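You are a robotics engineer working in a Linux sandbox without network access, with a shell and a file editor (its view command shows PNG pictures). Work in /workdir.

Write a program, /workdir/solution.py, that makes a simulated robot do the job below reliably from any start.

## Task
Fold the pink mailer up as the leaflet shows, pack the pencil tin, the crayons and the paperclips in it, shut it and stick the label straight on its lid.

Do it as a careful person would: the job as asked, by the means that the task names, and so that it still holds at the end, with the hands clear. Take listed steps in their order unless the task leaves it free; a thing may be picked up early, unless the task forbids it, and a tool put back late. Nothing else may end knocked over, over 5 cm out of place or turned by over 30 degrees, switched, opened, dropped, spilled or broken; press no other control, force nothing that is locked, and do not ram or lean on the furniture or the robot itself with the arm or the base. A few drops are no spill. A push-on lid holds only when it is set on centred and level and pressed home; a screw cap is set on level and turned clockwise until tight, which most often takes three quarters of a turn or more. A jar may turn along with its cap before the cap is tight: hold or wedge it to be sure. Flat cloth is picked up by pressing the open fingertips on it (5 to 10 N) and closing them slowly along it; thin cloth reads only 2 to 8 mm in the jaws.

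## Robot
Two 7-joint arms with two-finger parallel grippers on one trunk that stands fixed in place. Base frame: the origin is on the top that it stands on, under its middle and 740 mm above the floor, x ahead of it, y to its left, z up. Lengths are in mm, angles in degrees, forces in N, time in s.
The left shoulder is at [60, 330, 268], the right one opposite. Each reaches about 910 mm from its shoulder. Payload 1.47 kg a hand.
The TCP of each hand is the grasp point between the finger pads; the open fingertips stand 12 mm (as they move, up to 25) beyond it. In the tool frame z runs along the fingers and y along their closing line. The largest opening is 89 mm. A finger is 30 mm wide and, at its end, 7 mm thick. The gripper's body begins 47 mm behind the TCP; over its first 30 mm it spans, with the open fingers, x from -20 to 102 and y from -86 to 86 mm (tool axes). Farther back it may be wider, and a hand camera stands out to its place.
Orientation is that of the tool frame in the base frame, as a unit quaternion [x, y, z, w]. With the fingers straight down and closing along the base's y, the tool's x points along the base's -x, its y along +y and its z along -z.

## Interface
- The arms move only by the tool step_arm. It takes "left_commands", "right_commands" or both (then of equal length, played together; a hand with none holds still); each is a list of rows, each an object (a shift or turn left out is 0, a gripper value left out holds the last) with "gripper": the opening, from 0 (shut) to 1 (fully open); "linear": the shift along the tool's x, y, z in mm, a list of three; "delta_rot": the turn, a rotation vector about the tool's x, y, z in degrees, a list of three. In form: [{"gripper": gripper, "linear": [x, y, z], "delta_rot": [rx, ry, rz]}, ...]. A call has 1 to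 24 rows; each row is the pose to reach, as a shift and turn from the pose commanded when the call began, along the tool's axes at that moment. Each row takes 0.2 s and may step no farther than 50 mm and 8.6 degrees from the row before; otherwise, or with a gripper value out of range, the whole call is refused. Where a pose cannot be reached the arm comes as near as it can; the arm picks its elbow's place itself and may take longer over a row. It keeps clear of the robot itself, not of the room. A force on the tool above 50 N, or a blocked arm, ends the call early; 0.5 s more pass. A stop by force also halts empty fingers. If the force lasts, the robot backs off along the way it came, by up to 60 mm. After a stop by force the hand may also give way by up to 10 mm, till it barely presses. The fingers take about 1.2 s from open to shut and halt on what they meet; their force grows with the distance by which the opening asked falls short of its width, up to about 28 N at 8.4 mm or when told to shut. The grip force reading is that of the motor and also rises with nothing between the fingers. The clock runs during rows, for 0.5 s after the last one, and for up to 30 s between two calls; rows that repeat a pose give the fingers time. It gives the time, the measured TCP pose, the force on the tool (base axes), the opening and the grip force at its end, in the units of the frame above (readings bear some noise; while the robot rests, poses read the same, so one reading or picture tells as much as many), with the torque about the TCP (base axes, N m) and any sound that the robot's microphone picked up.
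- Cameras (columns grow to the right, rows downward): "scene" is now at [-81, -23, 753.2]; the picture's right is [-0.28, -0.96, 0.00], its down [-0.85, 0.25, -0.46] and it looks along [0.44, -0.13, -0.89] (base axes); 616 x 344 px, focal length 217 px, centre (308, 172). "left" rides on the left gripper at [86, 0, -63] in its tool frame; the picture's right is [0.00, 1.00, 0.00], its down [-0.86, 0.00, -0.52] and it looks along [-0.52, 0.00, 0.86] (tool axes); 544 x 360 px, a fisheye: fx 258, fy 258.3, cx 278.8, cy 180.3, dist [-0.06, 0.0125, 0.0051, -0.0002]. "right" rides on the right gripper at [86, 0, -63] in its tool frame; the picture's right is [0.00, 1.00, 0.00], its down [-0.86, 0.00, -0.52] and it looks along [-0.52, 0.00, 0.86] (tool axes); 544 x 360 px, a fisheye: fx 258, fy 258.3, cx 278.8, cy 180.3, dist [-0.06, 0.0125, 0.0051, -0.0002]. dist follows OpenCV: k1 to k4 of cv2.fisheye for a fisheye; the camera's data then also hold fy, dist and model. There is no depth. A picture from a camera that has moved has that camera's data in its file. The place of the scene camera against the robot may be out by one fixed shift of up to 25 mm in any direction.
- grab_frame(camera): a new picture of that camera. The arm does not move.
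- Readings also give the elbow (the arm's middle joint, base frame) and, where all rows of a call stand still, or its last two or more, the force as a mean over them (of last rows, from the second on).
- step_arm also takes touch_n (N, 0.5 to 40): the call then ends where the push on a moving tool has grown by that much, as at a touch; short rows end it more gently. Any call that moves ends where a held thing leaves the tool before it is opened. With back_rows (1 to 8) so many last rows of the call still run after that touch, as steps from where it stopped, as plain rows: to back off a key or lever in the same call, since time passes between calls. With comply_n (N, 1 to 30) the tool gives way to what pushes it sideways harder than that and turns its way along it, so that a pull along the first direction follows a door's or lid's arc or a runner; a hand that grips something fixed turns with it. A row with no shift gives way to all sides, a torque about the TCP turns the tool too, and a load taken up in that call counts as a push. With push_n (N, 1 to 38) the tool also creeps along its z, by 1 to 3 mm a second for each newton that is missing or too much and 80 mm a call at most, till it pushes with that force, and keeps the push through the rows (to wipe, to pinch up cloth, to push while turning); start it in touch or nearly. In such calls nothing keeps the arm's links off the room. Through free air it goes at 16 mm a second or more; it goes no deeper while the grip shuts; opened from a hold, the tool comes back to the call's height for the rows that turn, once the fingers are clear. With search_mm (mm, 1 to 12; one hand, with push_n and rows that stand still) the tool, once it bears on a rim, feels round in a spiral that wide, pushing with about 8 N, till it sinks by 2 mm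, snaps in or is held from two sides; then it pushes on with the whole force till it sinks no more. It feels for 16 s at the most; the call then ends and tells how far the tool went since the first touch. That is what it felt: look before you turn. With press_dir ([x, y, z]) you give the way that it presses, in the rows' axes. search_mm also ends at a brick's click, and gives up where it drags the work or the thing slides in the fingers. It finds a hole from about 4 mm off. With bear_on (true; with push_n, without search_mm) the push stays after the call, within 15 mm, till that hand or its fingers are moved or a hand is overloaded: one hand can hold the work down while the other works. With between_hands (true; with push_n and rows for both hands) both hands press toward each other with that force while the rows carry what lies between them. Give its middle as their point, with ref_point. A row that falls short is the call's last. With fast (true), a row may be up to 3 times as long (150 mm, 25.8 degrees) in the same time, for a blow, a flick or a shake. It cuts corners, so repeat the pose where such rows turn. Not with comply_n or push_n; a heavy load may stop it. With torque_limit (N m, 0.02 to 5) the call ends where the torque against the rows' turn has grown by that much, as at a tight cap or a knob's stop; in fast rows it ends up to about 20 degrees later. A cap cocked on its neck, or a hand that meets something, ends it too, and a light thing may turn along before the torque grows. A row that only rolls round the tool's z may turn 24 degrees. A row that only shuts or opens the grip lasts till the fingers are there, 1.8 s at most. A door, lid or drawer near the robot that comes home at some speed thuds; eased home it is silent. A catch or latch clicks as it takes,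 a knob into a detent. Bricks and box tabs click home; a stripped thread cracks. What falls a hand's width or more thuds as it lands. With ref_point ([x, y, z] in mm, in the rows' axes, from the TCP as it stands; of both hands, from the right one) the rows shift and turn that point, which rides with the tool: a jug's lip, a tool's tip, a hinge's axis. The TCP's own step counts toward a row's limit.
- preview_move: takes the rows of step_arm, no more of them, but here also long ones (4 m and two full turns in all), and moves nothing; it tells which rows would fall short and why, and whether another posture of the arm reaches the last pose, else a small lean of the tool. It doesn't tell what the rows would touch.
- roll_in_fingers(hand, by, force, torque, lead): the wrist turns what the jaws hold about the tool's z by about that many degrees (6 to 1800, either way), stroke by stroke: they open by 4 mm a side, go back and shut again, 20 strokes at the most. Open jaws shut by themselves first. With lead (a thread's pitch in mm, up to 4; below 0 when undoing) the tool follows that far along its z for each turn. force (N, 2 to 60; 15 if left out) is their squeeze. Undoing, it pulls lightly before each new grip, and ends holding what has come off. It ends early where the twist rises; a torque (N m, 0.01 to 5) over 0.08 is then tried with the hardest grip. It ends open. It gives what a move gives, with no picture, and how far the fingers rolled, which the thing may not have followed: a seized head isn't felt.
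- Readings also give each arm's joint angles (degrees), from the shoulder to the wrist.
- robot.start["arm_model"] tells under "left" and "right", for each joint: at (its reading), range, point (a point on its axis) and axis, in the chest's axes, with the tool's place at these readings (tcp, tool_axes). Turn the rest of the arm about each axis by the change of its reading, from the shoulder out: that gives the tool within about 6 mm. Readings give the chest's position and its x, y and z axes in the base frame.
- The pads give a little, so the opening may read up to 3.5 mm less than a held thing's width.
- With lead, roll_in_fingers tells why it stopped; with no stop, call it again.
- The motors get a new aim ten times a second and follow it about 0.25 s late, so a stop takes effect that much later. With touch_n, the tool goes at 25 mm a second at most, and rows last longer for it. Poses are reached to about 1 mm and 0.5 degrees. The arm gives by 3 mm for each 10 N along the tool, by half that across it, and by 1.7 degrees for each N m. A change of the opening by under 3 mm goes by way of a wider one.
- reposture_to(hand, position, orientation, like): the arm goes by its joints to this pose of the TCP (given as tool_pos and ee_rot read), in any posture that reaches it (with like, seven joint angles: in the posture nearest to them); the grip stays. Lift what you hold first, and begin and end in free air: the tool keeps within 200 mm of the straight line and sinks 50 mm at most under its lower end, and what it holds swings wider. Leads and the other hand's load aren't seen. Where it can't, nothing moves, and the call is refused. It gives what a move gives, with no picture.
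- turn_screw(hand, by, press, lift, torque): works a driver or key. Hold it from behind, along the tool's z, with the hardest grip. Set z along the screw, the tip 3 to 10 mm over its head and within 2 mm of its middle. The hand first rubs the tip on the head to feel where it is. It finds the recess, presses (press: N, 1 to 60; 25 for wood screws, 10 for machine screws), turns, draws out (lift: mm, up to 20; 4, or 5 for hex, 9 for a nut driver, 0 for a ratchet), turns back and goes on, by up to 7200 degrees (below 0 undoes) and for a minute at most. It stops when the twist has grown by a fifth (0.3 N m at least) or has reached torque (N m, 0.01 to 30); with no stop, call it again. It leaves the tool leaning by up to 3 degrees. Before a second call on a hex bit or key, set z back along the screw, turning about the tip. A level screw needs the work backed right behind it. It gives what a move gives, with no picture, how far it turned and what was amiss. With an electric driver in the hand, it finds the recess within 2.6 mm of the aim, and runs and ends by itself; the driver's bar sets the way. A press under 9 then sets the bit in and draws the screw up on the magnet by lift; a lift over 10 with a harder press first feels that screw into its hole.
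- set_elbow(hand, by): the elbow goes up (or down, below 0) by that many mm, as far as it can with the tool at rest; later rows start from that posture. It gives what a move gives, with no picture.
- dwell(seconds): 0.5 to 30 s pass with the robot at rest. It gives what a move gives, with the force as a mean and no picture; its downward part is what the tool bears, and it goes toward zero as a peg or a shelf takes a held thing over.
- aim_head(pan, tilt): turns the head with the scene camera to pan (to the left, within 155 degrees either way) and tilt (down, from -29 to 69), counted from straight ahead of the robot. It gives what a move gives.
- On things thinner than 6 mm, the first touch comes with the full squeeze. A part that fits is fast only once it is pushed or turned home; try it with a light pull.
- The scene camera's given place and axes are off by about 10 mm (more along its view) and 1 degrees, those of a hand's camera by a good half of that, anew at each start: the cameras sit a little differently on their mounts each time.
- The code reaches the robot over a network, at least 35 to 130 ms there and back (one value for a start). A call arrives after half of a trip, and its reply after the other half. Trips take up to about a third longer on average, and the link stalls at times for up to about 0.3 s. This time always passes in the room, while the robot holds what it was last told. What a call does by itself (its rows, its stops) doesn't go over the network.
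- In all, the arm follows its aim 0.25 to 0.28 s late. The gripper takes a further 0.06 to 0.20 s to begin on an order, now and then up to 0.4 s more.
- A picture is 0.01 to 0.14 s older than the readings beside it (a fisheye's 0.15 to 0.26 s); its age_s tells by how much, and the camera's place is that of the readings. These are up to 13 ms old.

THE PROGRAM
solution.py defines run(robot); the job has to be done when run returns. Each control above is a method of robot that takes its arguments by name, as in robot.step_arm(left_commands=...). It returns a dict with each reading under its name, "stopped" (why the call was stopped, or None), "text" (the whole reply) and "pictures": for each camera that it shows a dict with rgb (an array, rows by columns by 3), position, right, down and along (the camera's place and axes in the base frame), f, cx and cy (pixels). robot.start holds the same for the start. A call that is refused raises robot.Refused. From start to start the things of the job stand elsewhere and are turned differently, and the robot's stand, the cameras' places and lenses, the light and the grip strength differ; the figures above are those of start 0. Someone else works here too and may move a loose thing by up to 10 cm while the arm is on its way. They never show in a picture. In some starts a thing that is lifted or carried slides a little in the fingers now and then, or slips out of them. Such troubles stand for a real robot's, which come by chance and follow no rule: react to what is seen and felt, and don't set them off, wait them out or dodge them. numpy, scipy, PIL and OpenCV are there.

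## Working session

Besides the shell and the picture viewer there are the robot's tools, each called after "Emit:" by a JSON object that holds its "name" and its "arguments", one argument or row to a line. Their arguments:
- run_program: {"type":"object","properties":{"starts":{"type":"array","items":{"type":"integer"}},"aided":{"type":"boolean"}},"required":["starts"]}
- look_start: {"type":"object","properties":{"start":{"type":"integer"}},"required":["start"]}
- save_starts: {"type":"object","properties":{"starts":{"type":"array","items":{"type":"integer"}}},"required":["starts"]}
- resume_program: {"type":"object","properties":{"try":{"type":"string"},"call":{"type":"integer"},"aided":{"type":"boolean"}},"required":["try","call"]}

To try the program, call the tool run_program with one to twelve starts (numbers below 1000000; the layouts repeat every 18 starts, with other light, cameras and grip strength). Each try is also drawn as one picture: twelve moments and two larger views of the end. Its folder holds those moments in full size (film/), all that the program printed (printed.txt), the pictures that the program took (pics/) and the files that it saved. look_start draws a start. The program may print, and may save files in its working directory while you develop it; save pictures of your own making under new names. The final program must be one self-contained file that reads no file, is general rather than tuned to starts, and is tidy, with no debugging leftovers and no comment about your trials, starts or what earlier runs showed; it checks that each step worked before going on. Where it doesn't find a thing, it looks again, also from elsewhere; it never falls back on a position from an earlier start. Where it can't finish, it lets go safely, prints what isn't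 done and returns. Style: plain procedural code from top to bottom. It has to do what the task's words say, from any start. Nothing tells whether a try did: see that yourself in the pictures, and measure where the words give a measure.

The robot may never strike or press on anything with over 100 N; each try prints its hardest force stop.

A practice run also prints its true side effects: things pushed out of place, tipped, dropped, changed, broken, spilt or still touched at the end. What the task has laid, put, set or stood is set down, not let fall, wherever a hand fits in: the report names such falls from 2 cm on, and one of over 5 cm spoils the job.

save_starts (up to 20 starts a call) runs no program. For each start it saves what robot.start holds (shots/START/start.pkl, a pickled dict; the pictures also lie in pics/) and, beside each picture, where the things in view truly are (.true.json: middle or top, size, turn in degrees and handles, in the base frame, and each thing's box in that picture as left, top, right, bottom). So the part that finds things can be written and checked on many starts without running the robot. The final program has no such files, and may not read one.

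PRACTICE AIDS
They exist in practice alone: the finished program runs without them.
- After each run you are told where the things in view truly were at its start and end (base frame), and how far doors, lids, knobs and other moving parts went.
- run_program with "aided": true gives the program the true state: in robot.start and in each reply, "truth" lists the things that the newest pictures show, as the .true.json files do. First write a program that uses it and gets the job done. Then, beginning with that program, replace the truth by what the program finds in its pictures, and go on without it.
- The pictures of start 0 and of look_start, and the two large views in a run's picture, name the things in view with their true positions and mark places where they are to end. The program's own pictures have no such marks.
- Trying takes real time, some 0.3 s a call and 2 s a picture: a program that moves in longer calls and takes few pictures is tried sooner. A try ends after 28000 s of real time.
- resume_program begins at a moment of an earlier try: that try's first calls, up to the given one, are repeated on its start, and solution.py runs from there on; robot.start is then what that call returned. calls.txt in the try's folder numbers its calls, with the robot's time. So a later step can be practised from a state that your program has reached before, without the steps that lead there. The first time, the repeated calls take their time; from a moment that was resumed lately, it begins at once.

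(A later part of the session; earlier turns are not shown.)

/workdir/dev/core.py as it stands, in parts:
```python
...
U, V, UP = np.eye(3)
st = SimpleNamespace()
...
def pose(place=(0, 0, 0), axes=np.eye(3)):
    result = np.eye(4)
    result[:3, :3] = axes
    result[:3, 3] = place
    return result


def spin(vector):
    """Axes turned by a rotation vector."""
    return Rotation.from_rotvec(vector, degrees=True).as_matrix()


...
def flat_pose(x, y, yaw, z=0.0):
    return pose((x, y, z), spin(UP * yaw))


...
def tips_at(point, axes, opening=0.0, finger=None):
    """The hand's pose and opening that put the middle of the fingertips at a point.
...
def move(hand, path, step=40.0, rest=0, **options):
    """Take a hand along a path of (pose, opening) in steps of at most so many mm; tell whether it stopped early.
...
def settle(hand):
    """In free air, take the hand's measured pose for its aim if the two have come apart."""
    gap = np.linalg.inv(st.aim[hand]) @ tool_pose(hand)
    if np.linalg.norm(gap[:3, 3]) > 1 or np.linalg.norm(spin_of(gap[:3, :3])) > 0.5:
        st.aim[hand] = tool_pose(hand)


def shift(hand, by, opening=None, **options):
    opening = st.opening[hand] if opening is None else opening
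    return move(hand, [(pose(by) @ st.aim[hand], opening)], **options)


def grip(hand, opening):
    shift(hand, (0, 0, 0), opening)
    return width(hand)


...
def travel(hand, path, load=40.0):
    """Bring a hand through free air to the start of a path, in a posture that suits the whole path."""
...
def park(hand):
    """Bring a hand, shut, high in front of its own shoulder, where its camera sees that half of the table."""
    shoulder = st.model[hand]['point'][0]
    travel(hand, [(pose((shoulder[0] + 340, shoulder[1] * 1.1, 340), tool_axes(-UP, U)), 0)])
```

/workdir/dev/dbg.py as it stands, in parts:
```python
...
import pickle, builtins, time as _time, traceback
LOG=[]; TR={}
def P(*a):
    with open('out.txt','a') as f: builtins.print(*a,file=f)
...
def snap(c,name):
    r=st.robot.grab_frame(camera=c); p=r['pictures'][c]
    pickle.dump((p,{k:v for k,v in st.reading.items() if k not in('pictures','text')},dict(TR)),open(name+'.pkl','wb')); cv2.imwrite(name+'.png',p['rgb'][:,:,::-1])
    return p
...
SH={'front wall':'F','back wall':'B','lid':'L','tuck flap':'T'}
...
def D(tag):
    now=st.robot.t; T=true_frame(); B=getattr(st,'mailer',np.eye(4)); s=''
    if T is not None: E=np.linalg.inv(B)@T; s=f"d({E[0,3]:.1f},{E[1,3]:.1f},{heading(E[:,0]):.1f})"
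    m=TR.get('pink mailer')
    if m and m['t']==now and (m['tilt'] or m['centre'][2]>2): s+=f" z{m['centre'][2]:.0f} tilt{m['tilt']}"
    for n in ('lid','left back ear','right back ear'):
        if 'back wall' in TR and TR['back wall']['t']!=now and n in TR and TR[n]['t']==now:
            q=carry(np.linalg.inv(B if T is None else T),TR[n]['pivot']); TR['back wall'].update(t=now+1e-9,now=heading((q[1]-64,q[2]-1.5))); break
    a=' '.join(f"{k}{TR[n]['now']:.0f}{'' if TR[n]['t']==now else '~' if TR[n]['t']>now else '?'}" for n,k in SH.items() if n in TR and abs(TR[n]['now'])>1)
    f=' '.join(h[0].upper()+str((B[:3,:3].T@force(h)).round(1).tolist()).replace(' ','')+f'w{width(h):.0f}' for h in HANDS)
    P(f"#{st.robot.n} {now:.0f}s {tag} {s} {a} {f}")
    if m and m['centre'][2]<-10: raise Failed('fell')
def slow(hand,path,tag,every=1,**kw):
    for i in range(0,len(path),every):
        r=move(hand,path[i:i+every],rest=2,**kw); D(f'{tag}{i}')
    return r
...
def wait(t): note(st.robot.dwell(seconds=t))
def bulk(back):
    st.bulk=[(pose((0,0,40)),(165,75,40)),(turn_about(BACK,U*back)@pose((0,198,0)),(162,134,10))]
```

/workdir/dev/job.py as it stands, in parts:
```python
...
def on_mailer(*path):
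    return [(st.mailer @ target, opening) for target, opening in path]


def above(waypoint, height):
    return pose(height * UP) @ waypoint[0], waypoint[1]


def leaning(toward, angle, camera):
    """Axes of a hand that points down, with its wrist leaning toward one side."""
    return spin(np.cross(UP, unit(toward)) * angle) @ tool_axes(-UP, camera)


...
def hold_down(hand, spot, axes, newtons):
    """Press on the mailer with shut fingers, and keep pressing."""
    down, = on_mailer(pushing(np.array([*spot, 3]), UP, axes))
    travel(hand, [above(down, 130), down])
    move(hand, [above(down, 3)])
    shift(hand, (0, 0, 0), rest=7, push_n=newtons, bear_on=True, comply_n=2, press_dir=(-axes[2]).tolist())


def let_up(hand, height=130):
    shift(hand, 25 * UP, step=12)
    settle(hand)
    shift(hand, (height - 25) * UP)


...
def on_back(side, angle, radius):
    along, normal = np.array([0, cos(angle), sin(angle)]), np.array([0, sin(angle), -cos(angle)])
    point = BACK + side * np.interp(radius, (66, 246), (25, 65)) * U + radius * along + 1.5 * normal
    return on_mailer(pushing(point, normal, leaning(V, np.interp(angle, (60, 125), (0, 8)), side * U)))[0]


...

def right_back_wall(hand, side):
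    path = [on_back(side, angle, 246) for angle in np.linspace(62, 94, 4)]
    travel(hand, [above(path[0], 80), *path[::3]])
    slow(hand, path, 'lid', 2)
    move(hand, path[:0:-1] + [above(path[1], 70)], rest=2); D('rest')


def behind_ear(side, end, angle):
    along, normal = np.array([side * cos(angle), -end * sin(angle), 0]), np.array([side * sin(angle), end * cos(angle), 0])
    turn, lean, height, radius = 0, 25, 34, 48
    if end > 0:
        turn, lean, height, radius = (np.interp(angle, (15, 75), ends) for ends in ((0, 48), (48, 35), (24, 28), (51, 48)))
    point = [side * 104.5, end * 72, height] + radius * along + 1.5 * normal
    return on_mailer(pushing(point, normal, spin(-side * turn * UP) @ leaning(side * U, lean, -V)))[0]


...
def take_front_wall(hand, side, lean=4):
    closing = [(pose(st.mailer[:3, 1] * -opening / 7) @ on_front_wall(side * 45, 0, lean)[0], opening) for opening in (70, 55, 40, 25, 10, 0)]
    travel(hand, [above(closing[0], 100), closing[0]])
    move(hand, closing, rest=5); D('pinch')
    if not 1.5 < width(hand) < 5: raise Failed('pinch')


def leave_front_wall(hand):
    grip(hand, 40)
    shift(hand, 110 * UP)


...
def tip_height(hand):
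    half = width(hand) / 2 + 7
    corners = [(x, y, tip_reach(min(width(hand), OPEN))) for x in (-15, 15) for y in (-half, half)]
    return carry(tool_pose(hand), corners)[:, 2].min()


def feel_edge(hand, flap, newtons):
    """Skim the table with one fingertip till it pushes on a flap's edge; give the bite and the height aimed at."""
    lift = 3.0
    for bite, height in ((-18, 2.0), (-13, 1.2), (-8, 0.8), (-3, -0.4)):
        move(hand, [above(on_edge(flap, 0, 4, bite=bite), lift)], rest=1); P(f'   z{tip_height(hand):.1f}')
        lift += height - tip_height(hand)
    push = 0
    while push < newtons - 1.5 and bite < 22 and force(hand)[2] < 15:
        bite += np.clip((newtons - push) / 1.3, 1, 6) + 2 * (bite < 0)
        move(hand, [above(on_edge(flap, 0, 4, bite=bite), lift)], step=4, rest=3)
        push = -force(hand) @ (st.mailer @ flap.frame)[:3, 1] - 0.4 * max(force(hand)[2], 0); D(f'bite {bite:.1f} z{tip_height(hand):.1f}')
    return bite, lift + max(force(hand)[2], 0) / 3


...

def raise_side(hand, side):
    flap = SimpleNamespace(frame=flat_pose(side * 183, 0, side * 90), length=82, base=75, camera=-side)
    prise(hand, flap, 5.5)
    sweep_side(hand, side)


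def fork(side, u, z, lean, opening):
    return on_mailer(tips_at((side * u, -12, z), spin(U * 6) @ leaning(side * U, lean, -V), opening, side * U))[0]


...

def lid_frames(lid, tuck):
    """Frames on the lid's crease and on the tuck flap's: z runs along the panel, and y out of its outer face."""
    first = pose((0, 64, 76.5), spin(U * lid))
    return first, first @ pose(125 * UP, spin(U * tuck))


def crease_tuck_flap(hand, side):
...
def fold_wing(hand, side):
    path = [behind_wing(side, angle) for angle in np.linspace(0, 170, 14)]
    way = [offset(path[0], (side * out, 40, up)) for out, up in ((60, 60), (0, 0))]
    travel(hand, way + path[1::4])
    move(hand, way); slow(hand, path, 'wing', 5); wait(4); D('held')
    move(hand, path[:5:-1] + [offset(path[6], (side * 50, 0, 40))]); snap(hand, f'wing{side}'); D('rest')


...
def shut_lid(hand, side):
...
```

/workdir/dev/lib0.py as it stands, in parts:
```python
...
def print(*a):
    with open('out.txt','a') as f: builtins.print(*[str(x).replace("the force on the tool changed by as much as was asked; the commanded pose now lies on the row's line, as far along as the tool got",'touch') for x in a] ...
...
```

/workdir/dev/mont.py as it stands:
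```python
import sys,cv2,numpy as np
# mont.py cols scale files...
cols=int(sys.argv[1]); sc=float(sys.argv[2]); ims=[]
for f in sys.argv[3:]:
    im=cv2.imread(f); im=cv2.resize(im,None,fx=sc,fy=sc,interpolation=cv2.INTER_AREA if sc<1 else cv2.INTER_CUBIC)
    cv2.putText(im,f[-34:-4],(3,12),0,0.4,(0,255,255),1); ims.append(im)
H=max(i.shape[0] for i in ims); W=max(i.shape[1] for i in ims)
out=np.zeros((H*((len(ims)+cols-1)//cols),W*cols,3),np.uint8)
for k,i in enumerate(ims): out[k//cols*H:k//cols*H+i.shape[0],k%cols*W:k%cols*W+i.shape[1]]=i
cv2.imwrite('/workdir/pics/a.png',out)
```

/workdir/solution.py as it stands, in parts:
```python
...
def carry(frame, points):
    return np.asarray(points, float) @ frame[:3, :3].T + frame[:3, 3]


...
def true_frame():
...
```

```bash
cd /workdir
python - <<'E'
import re
s=open('dev/job.py').read()
a=s.index('def fork('); b=s.index('def lid_frames')
s=s[:a]+'''def crease_ridge(hand, side):
    path = on_mailer(*(tips_at((side * u, -12, z), leaning(side * U, lean, -V))
                       for u, z, lean in ((230, 170, 15), (225, 62, 15), (157, 70, 15), (117, 88, 8), (101, 90, 0), (101, 78, 0))))
    travel(hand, path[::2])
    slow(hand, path[1:], 'ridge', 2, step=12)
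    shift(hand, (0, 0, 0), rest=15, push_n=12); D('pressed')
    shift(hand, st.mailer[:3, :3] @ (side * 10, 0, 14), step=6); settle(hand)
    move(hand, [path[3], above(path[1], 30)]); D('ridge left')


def fork(side, u, z, lean, opening):
    return on_mailer(tips_at((side * u, -12, z), spin(U * min(lean, 6)) @ leaning(side * U, lean, -V), opening, side * U))[0]


def roll_side(hand, side):
    way = [fork(side, 250, 120, 20, 64), fork(side, 250, 60, 45, 64)]
    travel(hand, way + [fork(side, 110, 58, 45, 64), fork(side, 110, 30, 0, 11)])
    move(hand, way)
    slow(hand, [fork(side, *row) for row in ((110, 58, 45, 64), (110, 54, 15, 58), (110, 52, 5, 52), (110, 44, 0, 44), (110, 36, 0, 35),
                                             (110, 32, 0, 27), (110, 30, 0, 19), (110, 30, 0, 11))], 'roll', 2, step=12)


def squeeze(hand, side):
    slow(hand, [fork(side, 110, z, 0, 11) for z in (16, 10, 7, 5, 3)], 'palm', 1, step=6)
    grip(hand, 0); D('squeezed'); snap(hand, f'rolled{side}'); D('seen')


'''+s[b:]
open('dev/job.py','w').write(s)
E
cat > dev/x3.py <<'E'
def main():
    st.mailer=flat_pose(365,-128,89.2); s=-1; near,far='right','left'; bulk(75); st.opening['right']=0
    let_up(near,150)
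    hold_down(far,(-s*170,0),leaning(-s*U,20,-V),30); D('hold3')
    raise_side(near,s); st.bulk.append((pose((s*150,0,70)),(40,66,70)))
    take_front_wall(near,s)
    let_up(far)
    right_back_wall(far,-s)
    raise_side(far,-s,-34); st.bulk.append((pose((-s*150,0,70)),(40,66,70)))
    crease_ridge(far,-s)
    roll_side(far,-s)
    squeeze(far,-s)
    leave_front_wall(near)
    roll_side(near,s); squeeze(near,s); bulk(90)
    grip(near,30); shift(near,130*UP); snap(near,'end'); D('end')
    if TR['left outer wall']['now']<85: crease_ridge(near,s); roll_side(near,s); squeeze(near,s); grip(near,30); shift(near,130*UP); snap(near,'end'); D('end')
    take_front_wall(near,s,20)
    grip(far,30); shift(far,130*UP); snap(far,'end2'); D('end')
    if TR['right outer wall']['now']<85: return
    crease_tuck_flap(far,-s); fold_wing(far,-s)
    leave_front_wall(near); park(near); take_front_wall(far,-s,20)
    fold_wing(near,s); park(near); leave_front_wall(far)
    shut_lid(far,-s)
E
python - <<'E'
s=open('/workdir/dev/job.py').read()
s=s.replace("def raise_side(hand, side):\n    flap = SimpleNamespace(frame=flat_pose(side * 183, 0, side * 90), length=82,","def raise_side(hand, side, v=0):\n    flap = SimpleNamespace(frame=flat_pose(side * 183, v, side * 90), length=82 + 3 * (v != 0),")
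s=s.replace("; P(f'   z{tip_height(hand):.1f}')","")
open('/workdir/dev/job.py','w').write(s)
s=open('/workdir/dev/dbg.py').read()
s=s.replace("""    a=' '.join(f"{k}{TR[n]['now']:.0f}{'' if TR[n]['t']==now else '~' if TR[n]['t']>now else '?'}" for n,k in SH.items() if n in TR and abs(TR[n]['now'])>1)""",
"""    ch=[n for n in SH if n in TR and abs(TR[n]['now']-SHOWN.get(n,0))>1.5]
    a=' '.join(f"{SH[n]}{TR[n]['now']:.0f}" for n in ch); SHOWN.update({n:TR[n]['now'] for n in ch})""")
s=s.replace("LOG=[]; TR={}","LOG=[]; TR={}; SHOWN={}")
open('/workdir/dev/dbg.py','w').write(s)
E
./b core job dbg x3 && python dev/fake.py 18 2>&1 | cut -c1-170 | tail -22
```

```text
17:22:03
hold_down left [367.  50. 158.] [ 51. -12. -14. 146.  23.  36.  18.] margin 45
prise right [ 362. -373.  126.] [-11. -23.   1. 158.   6.  46. -14.] margin 31
take_front_wall right [ 438. -176.  170.] [ 21.  -8.  -0. 137.   5.  51. 108.] margin 60
right_back_wall left [164. -60. 311.] [ 15. -25.  49. 118.  19.  79. 148.] margin 48
prise left [402. 120. 126.] [ 32.  -5.  -2. 142.   5.  42.  26.] margin 49
crease_ridge left [380. 108. 193.] [ 28. -18.   1. 144.  18.  49.  17.] margin 60
roll_side left [383.  99. 150.] [ 27.  -9.  -0. 143.  29.  46.   7.] margin 54
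roll_side right [ 377. -355.  150.] [-14. -15.  -2. 146.  20.  62. -25.] margin 41
crease_ridge right [ 374. -364.  193.] [-18. -26.   2. 147.  17.  63. -24.] margin 40
roll_side right [ 377. -355.  150.] [-17. -15.   1. 146.  21.  62. -26.] margin 42
take_front_wall right [ 438. -182.  169.] [ 16. -11.  -3. 141.  26.  48.  87.] margin 60
end 135.0000000000007 real 4 cpu 5
```

Emit:
{"name": "resume_program", "arguments": {
  "try": "038_start18",
  "call": 128,
  "aided": true
}}

```text
start 18: the program ran to its end; ended at 565 s after 174 calls; force stops 0; side effects: none; picture: runs/041_start18/film.png
truly, at the start (base frame, mm): pink mailer middle [274.0, -97.0, 2.0], turned 91.0 degrees; pencil tin middle [30.0, -553.0, 8.0], turned -59.0 degrees; pink mailer inside top [270.0, -97.0, 3.0], turned 91.0 degrees; crayons middle [338.0, -481.0, 9.0], turned -88.0 degrees; paperclips middle [188.0, -430.0, 8.0], turned 61.0 degrees; label middle [266.0, 286.0, 75.0], turned 62.0 degrees; pink mailer front wall middle [376.0, -94.0, 2.0], turned to 0.0 degrees (shut 90.0, open 0.0); pink mailer right front ear middle [371.0, 39.0, 2.0], turned to -0.0 degrees (shut 90.0, open 0.0); pink mailer left front ear middle [378.0, -228.0, 2.0], turned to -0.0 degrees (shut 90.0, open 0.0); pink mailer right outer wall middle [271.0, 49.0, 2.0], turned to -0.0 degrees (shut 90.0, open 0.0); pink mailer right wall top middle [270.0, 90.0, 2.0], turned to 0.0 degrees (shut 90.0, open 0.0); pink mailer left outer wall middle [278.0, -243.0, 2.0], turned to -0.0 degrees (shut 90.0, open 0.0); pink mailer right inner wall middle [269.0, 130.0, 2.0], turned to 0.0 degrees (shut 90.0, open 0.0); pink mailer left wall top middle [279.0, -284.0, 2.0], turned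 to 0.0 degrees (shut 90.0, open 0.0); pink mailer back wall middle [173.0, -100.0, 2.0], turned to -0.0 degrees (shut 90.0, open 0.0); pink mailer right back ear middle [171.0, 34.0, 2.0], turned to 0.0 degrees (shut 90.0, open 0.0)
truly, at the end (base frame, mm): pink mailer middle [365.0, -128.0, 2.0], turned 89.0 degrees; pencil tin middle [30.0, -553.0, 8.0], turned -59.0 degrees; pink mailer inside top [361.0, -127.0, 3.0], turned 89.0 degrees; crayons middle [338.0, -482.0, 9.0], turned -88.0 degrees; paperclips middle [188.0, -430.0, 8.0], turned 61.0 degrees; label middle [266.0, 286.0, 75.0], turned 62.0 degrees; pink mailer tuck flap middle [283.0, -126.0, 210.0], turned to 77.4 degrees (shut 90.0, open 0.0); pink mailer lid middle [268.0, -126.0, 135.0], turned to 0.6 degrees (shut 90.0, open 0.0); pink mailer front wall middle [438.0, -129.0, 38.0], turned to 76.8 degrees (shut 90.0, open 0.0); pink mailer right inner wall middle [367.0, -6.0, 79.0], turned to 72.1 degrees (shut 90.0, open 0.0); pink mailer right lid wing middle [293.0, -16.0, 141.0], turned to 61.3 degrees (shut 90.0, open 0.0); pink mailer right front ear middle [411.0, -21.0, 43.0], turned to 85.3 degrees (shut 90.0, open 0.0); pink mailer left inner wall middle [363.0, -251.0, 82.0], turned to 65.5 degrees (shut 90.0, open 0.0); pink mailer right back ear middle [322.0, -21.0, 44.0], turned to 88.4 degrees (shut 90.0, open 0.0); pink mailer right wall top middle [368.0, 29.0, 63.0], turned to 37.2 degrees (shut 90.0, open 0.0); pink mailer back wall middle [292.0, -126.0, 38.0], turned to 75.6 degrees (shut 90.0, open 0.0)
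truly, parts that move: pink mailer front wall turns from 90 (shut) to 0 (open) degrees: 0 at the start, 0 to 92.1 on the way, 76.8 at the end; pink mailer right front ear turns from 90 (shut) to 0 (open) degrees: -0 at the start, -0 to 90.1 on the way, 85.3 at the end; pink mailer left front ear turns from 90 (shut) to 0 (open) degrees: -0 at the start, -0 to 89.9 on the way, 84.9 at the end; pink mailer right outer wall turns from 90 (shut) to 0 (open) degrees: -0 at the start, -0.1 to 90.4 on the way, 50.2 at the end; pink mailer right wall top turns from 90 (shut) to 0 (open) degrees: 0 at the start, 0 to 64.8 on the way, 37.2 at the end; pink mailer left outer wall turns from 90 (shut) to 0 (open) degrees: -0 at the start, -0 to 90.3 on the way, 49.9 at the end; pink mailer right inner wall turns from 90 (shut) to 0 (open) degrees: 0 at the start, 0 to 125.4 on the way, 72.1 at the end; pink mailer left wall top turns from 90 (shut) to 0 (open) degrees: 0 at the start, 0 to 70.3 on the way, 39 at the end
```

```bash
cd /workdir && ./o +1 18 200
```

```text
17:30
runs/041_start18
#5 269s hold3 d(-2,1,-0.3) F74 B73 -fe77 -be89 +fe85 +be90 L[2,4,23]w0 R[0,0,0]w0
#14 280s bite 3.2 z0.1 d(-2,1,-0.3)  L[0,2,29]w0 R[-10,1,3]w89
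#15 284s prised d(-1,1,-0.3) -t29 -i21 L[1,2,29]w0 R[-3,0,1]w89
#17 287s under d(-1,0,-0.5) -t11 -i7 L[1,2,28]w0 R[0,-0,0]w60
#18 289s sweep0 d(-1,0,-0.5) -o9 -t23 -i15 L[1,2,28]w0 R[-0,0,0]w60
#19 290s sweep3 d(-1,0,-0.5) -o25 -t42 -i21 L[1,2,29]w0 R[-1,-0,1]w60
#20 292s sweep6 d(-1,0,-0.5) -t48 L[0,2,29]w0 R[-1,-0,1]w60
#21 293s sweep9 d(-1,0,-0.5) -o82 -i19 L[0,2,28]w0 R[-0,0,1]w60
#24 300s left d(-1,-0,-0.3) -fe85 -t24 -i8 L[1,3,29]w0 R[0,-0,0]w60
#28 309s pinch d(-1,0,-0.4) F90 -o42 L[0,2,28]w0 R[-0,0,0]w3
#33 318s lid0 d(-2,0,-0.0)  L[0,-0,-0]w0 R[0,0,0]w3
#34 320s lid2 d(-2,-0,-0.2) B92 L4 L[0,0,0]w0 R[0,-0,0]w3
#35 322s rest d(-2,0,-0.0) B87 L1 L[0,0,0]w0 R[0,-0,0]w3
#44 335s bite 3.2 z0.0 d(-2,0,0.0) B82 L[0,-0,-0]w89 R[0,-0,0]w3
#45 337s bite 7.4 z0.5 d(-3,0,0.0)  L[2,0,-0]w89 R[-2,0,0]w3
#46 338s bite 9.6 z-0.2 d(-4,0,0.1)  L[6,0,1]w89 R[-5,0,1]w3
#47 342s prised d(-5,0,-0.1) +t15 +i32 L[6,1,4]w89 R[-6,0,2]w3
#49 345s under d(-2,0,0.0) +t2 +i13 L[0,-0,0]w60 R[-0,-0,0]w3
#50 346s sweep0 d(-2,1,0.2) +o8 +t11 +i26 L[1,-0,0]w60 R[-1,-0,0]w3
#51 348s sweep3 d(-2,0,0.1) +o23 +t20 +i46 L[1,0,0]w61 R[-2,-0,0]w3
#52 350s sweep6 d(-2,0,0.1) +o48 +i52 L[0,-0,0]w60 R[-0,0,1]w3
#53 351s sweep9 d(-2,0,0.0) +fe89 +o74 +i57 L[0,0,1]w60 R[-0,0,0]w3
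#56 357s left d(-2,0,-0.0) B80 +t8 +i31 L[0,-0,-0]w60 R[-0,-0,1]w3
#59 364s ridge0 d(-2,0,0.1) +o57 +t11 +i39 L[0,0,1]w0 R[-1,-0,0]w3
#60 366s ridge2 d(-2,0,0.1) +o90 +t13 L[2,0,1]w0 R[-1,-0,0]w3
#61 368s ridge4 d(-2,0,0.1) +t27 +i59 L[-0,2,11]w0 R[-1,-0,0]w3
#62 372s pressed d(-2,0,0.1) +t31 L[-0,3,11]w0 R[-1,-0,-0]w3
#64 375s ridge left d(-2,0,0.0) +fe87 +o48 +t14 +i33 L[0,0,0]w0 R[-0,1,0]w3
#68 383s roll0 d(-2,0,0.0) +fe90 +o90 +t32 +i74 L[0,-0,1]w59 R[0,0,0]w3
#69 385s roll2 d(-2,0,-0.1) +t29 +i107 L[-0,-0,1]w44 R[0,-0,0]w3
#70 386s roll4 d(-0,1,-0.3) +t31 +i124 L[-3,-1,2]w28 R[3,0,0]w3
#71 388s roll6 d(0,1,-0.2) +t43 +i125 L[-5,-0,2]w18 R[6,0,-0]w3
#72 390s palm0 d(-1,-0,-0.3) +t52 +i123 L[2,0,15]w13 R[1,-0,0]w3
#73 391s palm1 d(-1,-0,-0.3) B82 +t55 L[-0,-0,7]w12 R[1,-0,0]w3
  #74 STOP stopped in row 3 (left hand): the held thing left the tool; the commanded pose is now the measured one
#75 394s palm2 d(-0,0,-0.1)  L[-2,-0,2]w11 R[2,0,0]w3
#76 395s palm3 d(-0,0,-0.1) +t57 +i121 L[-2,0,5]w11 R[2,0,0]w3
#77 396s palm4 d(-1,0,-0.1)  L[1,2,11]w11 R[3,0,0]w3
#78 397s squeezed d(-1,0,-0.1) +t60 L[1,2,11]w9 R[2,0,0]w3
#79 397s seen d(-1,0,-0.1)  L[1,2,11]w9 R[2,0,0]w3
#86 412s roll0 d(-1,-1,0.3) -fe90 -o90 -t66 -i37 +t62 +i117 L[4,1,13]w9 R[-2,0,2]w58
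#87 413s roll2 d(-2,0,0.0) B84 -t70 -i64 L[1,2,12]w9 R[-0,-0,1]w44
#88 415s roll4 d(-2,1,-0.3) -i90 L[1,2,12]w9 R[-1,-0,0]w26
#89 416s roll6 d(-0,0,0.0) -i111 +t64 +i116 L[4,1,13]w9 R[-3,-0,1]w10
  #90 STOP stopped in row 4 (right hand): the held thing left the tool; the commanded pose is now the measured one
#91 419s palm0 d(-0,-0,0.0) -t66 -i112 L[-1,0,0]w9 R[1,-0,0]w11
#92 421s palm1 d(-0,-0,0.0)  L[-0,0,0]w9 R[0,-0,0]w11
#93 422s palm2 d(-0,-0,0.0)  L[-0,0,0]w9 R[-0,1,4]w12
#94 423s palm3 d(-0,-0,0.0) -t69 -i109 L[0,-0,0]w9 R[-0,3,8]w12
#95 424s palm4 d(-0,-1,0.2)  L[0,-1,-0]w9 R[1,6,13]w12
#96 425s squeezed d(-0,-1,0.3) -i111 L[0,-0,0]w9 R[-0,4,13]w10
#97 425s seen d(-0,-1,0.3)  L[0,-0,0]w9 R[-0,4,13]w10
#100 428s end d(-0,-1,0.2) -fe87 -t39 -i66 L[0,-0,0]w9 R[-0,0,0]w30
#103 436s pinch d(-0,-0,-0.3) -o50 L[0,1,1]w9 R[-0,-1,0]w3
#106 438s end d(-0,0,0.2) +fe87 +t35 +i72 L[0,-1,-0]w30 R[0,0,0]w3
#111 446s tuck pinched d(-0,1,0.2) B90 L[-0,0,0]w3 R[-0,-0,0]w3
#112 449s tuck0 d(-0,1,0.3) B86 L5 T35 L[-0,-1,-0]w3 R[0,1,-0]w3
#113 452s tuck5 d(-0,1,0.3) B83 T84 L[0,-1,1]w3 R[0,1,0]w3
#114 454s tuck10 d(-0,1,0.4) T124 L[0,-0,3]w3 R[0,0,0]w3
#118 463s tuck left d(-0,1,0.2) B88 L2 T72 L[-0,-0,0]w25 R[0,-1,-0]w3
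#124 476s wing0 d(0,-0,-0.3) z5 tilt3 F92 B94 -fe88 +t39 +i78 +w43 L[1,1,-0]w0 R[-0,-1,-0]w3
#125 478s wing5 d(-0,0,0.6) F90 B90 -fe87 +w117 L[1,-0,-0]w0 R[-1,-0,0]w3
#126 480s wing10 d(-1,0,-0.0) B72 +i72 +w62 L[-0,0,0]w0 R[-0,-0,0]w3
#127 484s held d(-1,0,0.1)  L[-0,-0,-0]w0 R[0,-0,0]w3
#129 487s rest d(-0,1,0.2) +t37 L[-1,0,0]w0 R[0,0,0]w3
#137 506s pinch d(1,0,-0.1) +o50 L[-0,0,0]w3 R[0,-0,0]w0
#140 512s wing0 d(0,0,0.1) B68 L[-0,0,0]w3 R[0,-0,-0]w0
#141 514s wing5 d(0,0,0.1)  L[-0,-0,0]w3 R[-0,0,-0]w0
#142 516s wing10 d(1,0,-0.1)  L[-0,-0,0]w3 R[0,0,0]w0
#143 521s held d(1,0,-0.1)  L[0,-0,0]w3 R[-0,-0,0]w0
#145 523s rest d(1,0,-0.1)  L[-0,-0,0]w3 R[-0,-0,-0]w0
#151 535s astride d(0,0,-0.2) F80 B75 L3 T123 -fe85 +fe85 L[1,1,4]w60 R[0,-0,0]w0
#152 536s shut0 d(0,0,-0.4) B77 T124 L[0,0,3]w55 R[-0,-0,-0]w0
#153 537s shut1 d(0,0,-0.4)  L[0,-0,3]w51 R[-0,-0,0]w0
#154 539s shut2 d(0,0,-0.4) T129 L[-0,-0,3]w48 R[0,0,0]w0
#155 540s shut3 d(0,0,-0.4) T132 L[0,-0,2]w47 R[0,0,0]w0
#156 542s shut4 d(0,0,-0.4) B80 L[0,-0,1]w48 R[-0,-0,0]w0
#157 543s shut5 d(0,0,-0.4) B76 L1 T78 L[-0,0,0]w51 R[0,0,0]w0
#158 544s shut6 d(0,0,-0.4)  L[-0,-0,-0]w53 R[0,0,-0]w0
#159 546s shut7 d(0,0,-0.4)  L[0,0,-0]w55 R[0,0,0]w0
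#160 547s shut8 d(0,0,-0.4)  L[-0,-0,-0]w58 R[-0,-0,0]w0
#161 548s shut9 d(0,0,-0.4)  L[-0,-0,-0]w65 R[-0,-0,-0]w0
#163 550s home0 d(0,0,-0.4) F77 L[0,-0,-0]w80 R[-0,0,-0]w0
#164 551s home1 d(0,0,-0.4)  L[0,-0,-0]w84 R[0,0,0]w0
#165 552s home2 d(0,0,-0.4)  L[0,-0,-0]w84 R[-0,0,0]w0
#166 554s home3 d(0,0,-0.4)  L[0,-0,0]w80 R[-0,-0,0]w0
#167 555s home4 d(0,0,-0.4)  L[0,0,0]w40 R[-0,0,0]w0
#168 556s home5 d(0,0,-0.4)  L[0,-0,0]w0 R[0,0,0]w0
#169 559s pressed d(0,0,-0.4)  L[-0,0,-0]w0 R[0,-0,0]w0
#174 565s shut d(0,0,-0.4)  L[-0,-0,0]w0 R[0,-0,-0]w0
end 564.8 real 452 cpu 4
```

```bash
cd /workdir && python - <<'E'
import pickle,numpy as np,sys
sys.path.insert(0,'.')
import solution as S
for nm in ('rolled1','rolled-1'):
    p,r,TR=pickle.load(open(f'runs/041_start18/{nm}.pkl','rb'))
    now=max(t['t'] for t in TR.values())
    S.TR.clear(); S.TR.update(TR); S.st.robot=S.SimpleNamespace(t=now)
    T=np.linalg.inv(S.true_frame())
    print(nm)
    for n,t in TR.items():
        if t['t']==now and 'pivot' in t and ((nm=='rolled1')==('right' in n)):
            print(' ',n,t['now'],'c',S.carry(T,t['centre']).round(1),'p',S.carry(T,t['pivot']).round(1),{k:v for k,v in t.items() if k in('size',)}, [ (k,) for k in t if k not in('name','centre','size','pivot','now','t','axis')][:0])
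print(TR['left inner wall'])
E
python dev/mont.py 2 1.2 runs/041_start18/rolled1.png runs/041_start18/rolled-1.png runs/041_start18/end.png runs/041_start18/end2.png
```

```text
rolled1
  right back ear 90.0 c [104.6  40.5  41. ] p [105.1  69.5  39. ] {} []
  right front ear 89.9 c [104.8 -34.5  38. ] p [105.2 -63.5  40. ] {} []
  right wall top 59.8 c [105.2   0.5  78. ] p [108.2   0.6  77. ] {} []
  right outer wall 90.3 c [108.2   0.6  39. ] p [108.2   0.6   2. ] {} []
  right inner wall 119.9 c [102.2   0.5  43. ] p [102.2   0.5  80. ] {} []
rolled-1
  back wall 83.92029464725468 c [-0. 69. 39.] p [ 0. 64.  2.] {} []
{'name': 'pink mailer left inner wall', 'centre': [365.0, -231.0, 42.0], 'handles': [[365.0, -231.0, 13.0]], 'moves': 'turns', 'axis': [-1.0, 0.01, 0.0], 'pivot': [365.0, -231.0, 79.0], 'now': 110.6, 'shut_open': [90.0, 0.0], 't': 425.4}
```

View /workdir/pics/a.png

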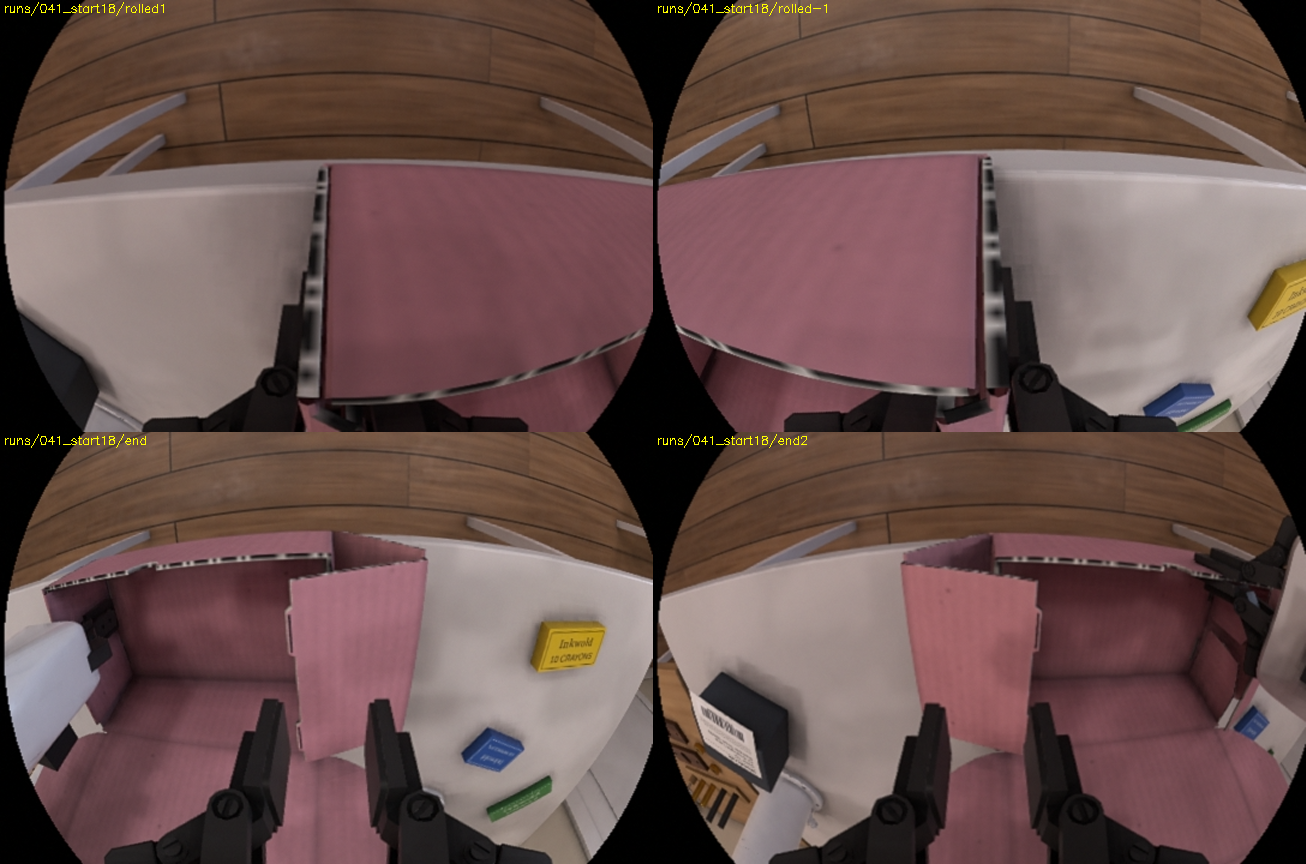

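```bash
cd /workdir
python - <<'E'
s=open('dev/job.py').read()
a=s.index('def crease_ridge('); b=s.index('def fork(')
s=s[:a]+s[b:]
a=s.index('def right_back_wall('); b=s.index('def behind_ear')
s=s[:a]+'''def prop_lid(hand, side):
    path = [on_back(side, angle, 246) for angle in np.linspace(64, 94, 4)]
    travel(hand, [above(path[0], 80), *path[::3]])
    move(hand, path, rest=2); D('propped')


def leave_lid(hand, side):
    move(hand, [on_back(side, 76, 246), above(on_back(side, 76, 246), 70)])


'''+s[b:]
a=s.index('def squeeze('); b=s.index('def lid_frames')
s=s[:a]+'''def squeeze(hand, side):
    slow(hand, [fork(side, 110, z, 0, 11) for z in (16, 9, 7, 5, 3, 1)], 'palm', 1, step=6)
    grip(hand, 0); D('squeezed')
    grip(hand, 22); shift(hand, 15 * UP, rest=3); snap(hand, f'rolled{side}'); snap('scene', 'x'); D('seen')


'''+s[b:]
open('dev/job.py','w').write(s)
E
cat > dev/x3.py <<'E'
def clicks(): return sum('click' in str(r.get('heard','')) for _,_,_,r in LOG)
def main():
    st.mailer=flat_pose(364,-129,89.2); s=-1; near,far='right','left'; bulk(75); st.opening['right']=0
    let_up(near,150)
    hold_down(far,(-s*170,0),leaning(-s*U,20,-V),30); D('hold3')
    raise_side(near,s); st.bulk.append((pose((s*150,0,70)),(40,66,70)))
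    take_front_wall(near,s)
    let_up(far)
    raise_side(far,-s,-34); st.bulk.append((pose((-s*150,0,70)),(40,66,70)))
    prop_lid(far,-s); wait(4); leave_lid(far,-s)
    roll_side(far,-s)
    leave_front_wall(near); prop_lid(near,s)
    squeeze(far,-s)
    if not clicks(): return
    grip(far,0); leave_lid(near,s)
    roll_side(near,s); squeeze(near,s); bulk(90)
    grip(near,30); shift(near,130*UP); snap(near,'end'); D('end')
    if clicks()<2: return
    take_front_wall(near,s,20)
    grip(far,30); shift(far,130*UP); snap(far,'end2'); D('end')
    crease_tuck_flap(far,-s); fold_wing(far,-s)
    leave_front_wall(near); park(near); take_front_wall(far,-s,20)
    fold_wing(near,s); park(near); leave_front_wall(far)
    shut_lid(far,-s)
E
./b core job dbg x3 && python dev/fake.py 18 2>&1 | cut -c1-170 | tail -22
```

```text
17:32:26
hold_down left [366.  49. 158.] [ 51. -12. -14. 146.  23.  36.  19.] margin 45
prise right [ 361. -374.  126.] [-12. -23.   1. 158.   6.  46. -14.] margin 30
take_front_wall right [ 437. -177.  170.] [ 21.  -9.  -0. 137.   5.  51. 108.] margin 60
prise left [401. 119. 126.] [ 32.  -5.  -2. 142.   5.  42.  26.] margin 49
prop_lid left [171. -61. 316.] [ 15. -24.  49. 117.  18.  80. 148.] margin 48
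roll_side left [382.  98. 150.] [ 27.  -9.   0. 143.  29.  46.   7.] margin 53
prop_lid right [ 169. -191.  316.] [-21. -81.  27. 143.  29. 114.  87.] margin 43
end 75.80000000000041 real 2 cpu 3
```

```bash
cd /workdir && sed -i 's/def prop_lid(hand, side):/def prop_lid(hand, side, first):/; s/np.linspace(64, 94, 4)/np.linspace(first, 94, 4)/; s/on_back(side, 76, 246), above(on_back(side, 76, 246), 70)/on_back(side, 80, 246), above(on_back(side, 80, 246), 70)/' dev/job.py && sed -i 's/prop_lid(far,-s)/prop_lid(far,-s,64)/; s/prop_lid(near,s)/prop_lid(near,s,74)/' dev/x3.py && ./b core job dbg x3 && python dev/fake.py 18 2>&1 | cut -c1-170 | tail -3
```

```text
17:32:36
prop_lid right [ 211. -192.  336.] [ 43. -56.   1. 141.  -1.  93. 134.] margin 44
end 77.0000000000004 real 2 cpu 3
```

Emit:
{"name": "resume_program", "arguments": {
  "try": "038_start18",
  "call": 128,
  "aided": true
}}

```text
start 18: the program ran to its end; ended at 400 s after 82 calls; force stops 0; side effects: order box right side is still touched; order box right inner is still touched; order box flap is still touched; picture: runs/042_start18/film.png
truly, at the start (base frame, mm): pink mailer middle [274.0, -97.0, 2.0], turned 91.0 degrees; pencil tin middle [30.0, -553.0, 8.0], turned -59.0 degrees; pink mailer inside top [270.0, -97.0, 3.0], turned 91.0 degrees; crayons middle [338.0, -481.0, 9.0], turned -88.0 degrees; paperclips middle [188.0, -430.0, 8.0], turned 61.0 degrees; label middle [266.0, 286.0, 75.0], turned 62.0 degrees; pink mailer front wall middle [376.0, -94.0, 2.0], turned to 0.0 degrees (shut 90.0, open 0.0); pink mailer right front ear middle [371.0, 39.0, 2.0], turned to -0.0 degrees (shut 90.0, open 0.0); pink mailer left front ear middle [378.0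, -228.0, 2.0], turned to -0.0 degrees (shut 90.0, open 0.0); pink mailer right outer wall middle [271.0, 49.0, 2.0], turned to -0.0 degrees (shut 90.0, open 0.0); pink mailer right wall top middle [270.0, 90.0, 2.0], turned to 0.0 degrees (shut 90.0, open 0.0); pink mailer left outer wall middle [278.0, -243.0, 2.0], turned to -0.0 degrees (shut 90.0, open 0.0); pink mailer right inner wall middle [269.0, 130.0, 2.0], turned to 0.0 degrees (shut 90.0, open 0.0); pink mailer left wall top middle [279.0, -284.0, 2.0], turned to 0.0 degrees (shut 90.0, open 0.0); pink mailer back wall middle [173.0, -100.0, 2.0], turned to -0.0 degrees (shut 90.0, open 0.0); pink mailer right back ear middle [171.0, 34.0, 2.0], turned to 0.0 degrees (shut 90.0, open 0.0)
truly, at the end (base frame, mm): pink mailer middle [369.0, -124.0, 4.0], turned 91.0 degrees; pink mailer inside top [365.0, -124.0, 6.0], turned 91.0 degrees; crayons middle [338.0, -482.0, 9.0], turned -88.0 degrees; paperclips middle [188.0, -430.0, 8.0], turned 61.0 degrees; label middle [266.0, 286.0, 75.0], turned 62.0 degrees; pink mailer right inner wall middle [368.0, -30.0, 49.0], turned to 116.0 degrees (shut 90.0, open 0.0); pink mailer right outer wall middle [367.0, -17.0, 44.0], turned to 89.9 degrees (shut 90.0, open 0.0); pink mailer right front ear middle [407.0, -20.0, 46.0], turned to 89.6 degrees (shut 90.0, open 0.0); pink mailer right wall top middle [368.0, -20.0, 84.0], turned to 52.6 degrees (shut 90.0, open 0.0); pink mailer tuck flap middle [316.0, -130.0, 238.0], turned to 1.6 degrees (shut 90.0, open 0.0); pink mailer front wall middle [438.0, -124.0, 41.0], turned to 82.6 degrees (shut 90.0, open 0.0); pink mailer back wall middle [306.0, -126.0, 42.0], turned to 90.7 degrees (shut 90.0,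 open 0.0); pink mailer right lid wing middle [308.0, -3.0, 145.0], turned to 1.0 degrees (shut 90.0, open 0.0); pink mailer left lid wing middle [312.0, -254.0, 139.0], turned to 0.1 degrees (shut 90.0, open 0.0); pink mailer lid middle [310.0, -128.0, 142.0], turned to 2.3 degrees (shut 90.0, open 0.0); pink mailer left front ear middle [411.0, -232.0, 41.0], turned to 84.6 degrees (shut 90.0, open 0.0)
truly, parts that move: pink mailer front wall turns from 90 (shut) to 0 (open) degrees: 0 at the start, 0 to 90.1 on the way, 82.6 at the end; pink mailer right front ear turns from 90 (shut) to 0 (open) degrees: -0 at the start, -0 to 90.1 on the way, 89.6 at the end; pink mailer left front ear turns from 90 (shut) to 0 (open) degrees: -0 at the start, -0 to 86.3 on the way, 84.6 at the end; pink mailer right outer wall turns from 90 (shut) to 0 (open) degrees: -0 at the start, -0.1 to 90.4 on the way, 89.9 at the end; pink mailer right wall top turns from 90 (shut) to 0 (open) degrees: 0 at the start, 0 to 62 on the way, 52.6 at the end; pink mailer left outer wall turns from 90 (shut) to 0 (open) degrees: -0 at the start, -0 to 80.5 on the way, 40.2 at the end; pink mailer right inner wall turns from 90 (shut) to 0 (open) degrees: 0 at the start, 0 to 134.9 on the way, 116 at the end; pink mailer left wall top turns from 90 (shut) to 0 (open) degrees: 0 at the start, 0 to 49.8 on the way, 26.1 at the end
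```

```bash
cd /workdir && ./o +1 18 200
```

```text
17:37
runs/042_start18
#5 269s hold3 d(0,0,-0.3) F74 B72 -fe77 -be89 +fe85 +be90 L[2,3,23]w0 R[-0,0,-0]w0
#14 280s bite 3.2 z0.1 d(-0,0,-0.5)  L[1,1,30]w0 R[-6,1,2]w89
#15 284s prised d(-0,-0,-0.3) -t30 -i19 L[1,1,30]w0 R[-3,0,1]w89
#17 287s under d(-0,-0,-0.3) -t12 -i6 L[1,0,31]w0 R[0,-0,0]w60
#18 288s sweep0 d(-0,-0,-0.3) -o8 -t23 -i14 L[1,1,30]w0 R[-1,-0,0]w61
#19 290s sweep3 d(-0,-0,-0.3) -o25 -t42 -i19 L[1,1,30]w0 R[-1,-0,0]w61
#20 292s sweep6 d(0,0,-0.3) -t50 L[1,1,30]w0 R[-1,-1,1]w61
#21 293s sweep9 d(-0,-0,-0.3) -o80 -i17 L[1,1,30]w0 R[0,0,1]w60
#24 300s left d(0,0,-0.3) -fe85 -t26 -i8 L[0,1,30]w0 R[-0,0,0]w60
#28 309s pinch d(-0,-0,-0.3) F90 -o41 L[1,1,30]w0 R[0,-1,0]w3
#38 322s bite 3.2 z0.0 d(-0,0,-0.1) B75 L[0,-0,2]w89 R[0,-0,0]w3
#39 323s bite 7.6 z-0.2 d(-2,0,-0.1)  L[4,0,3]w89 R[-2,0,0]w3
#40 325s bite 9.0 z-0.2 d(-2,0,-0.1)  L[6,1,5]w89 R[-2,-0,1]w3
#41 329s prised d(-3,0,0.1) +t15 +i32 L[7,-0,5]w89 R[-6,-0,1]w3
#43 332s under d(-0,1,-0.3) +t3 +i13 L[0,-0,-0]w60 R[0,-0,0]w3
#44 333s sweep0 d(-0,0,0.0) +o8 +t12 +i25 L[1,0,0]w60 R[-2,-0,0]w3
#45 335s sweep3 d(-1,1,0.2) +o24 +t20 +i43 L[2,0,0]w60 R[-1,0,0]w3
#46 336s sweep6 d(-1,1,0.2) +fe87 +o51 +i48 L[0,-0,1]w60 R[-1,0,0]w3
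#47 338s sweep9 d(-0,1,0.2) +fe89 +o80 +i49 L[-0,-0,1]w60 R[-0,0,0]w3
#50 344s left d(-0,1,0.2) +o82 +t8 +i25 L[0,0,0]w60 R[0,-0,-0]w3
#54 353s propped d(-0,0,-0.1) B92 L3 +fe86 L[0,0,0]w0 R[0,-0,0]w3
#61 371s roll0 d(-0,1,0.2) B87 +fe90 +o90 +t26 +i81 L[-0,-0,1]w58 R[0,0,0]w3
#62 372s roll2 d(-0,1,0.0) +t23 +i112 L[0,-0,1]w44 R[0,0,0]w3
#63 374s roll4 d(-0,0,0.1) B86 +i135 L[-1,-0,0]w28 R[0,0,0]w3
#64 376s roll6 d(0,1,-0.3) +t47 +i126 L[-2,-0,1]w14 R[3,0,0]w3
  #68 STOP stopped (left hand): the held thing left the tool; the commanded pose is now the measured one
#71 388s propped d(-0,-0,0.5) z3 tilt2 L1 T2 +t54 +i122 L[0,0,2]w12 R[-0,-0,0]w0
#72 389s palm0 d(-1,-6,3.2) L8 +t57 L[1,-0,5]w12 R[-0,0,0]w0
#73 391s palm1 d(-1,-8,3.7)  L[1,-0,5]w12 R[0,0,0]w0
#74 392s palm2 d(-1,-9,4.2) +t59 +i120 L[2,-0,5]w12 R[-0,0,0]w0
#75 393s palm3 d(-2,-9,4.3) L7 L[2,1,7]w12 R[-0,0,-0]w0
#76 394s palm4 d(-2,-11,4.4)  L[2,3,11]w12 R[-0,0,0]w0
#77 395s palm5 d(-3,-11,4.7) L5 +t62 +i118 L[1,1,12]w12 R[0,0,-0]w0
#78 396s squeezed d(-2,-6,1.5) L7 L[0,0,11]w10 R[0,0,0]w0
#82 400s seen d(5,-4,1.8) z4 tilt1 F83 B91 L3 +t53 +i116 L[0,-0,-0]w23 R[0,0,0]w0
end 399.8 real 233 cpu 2
```

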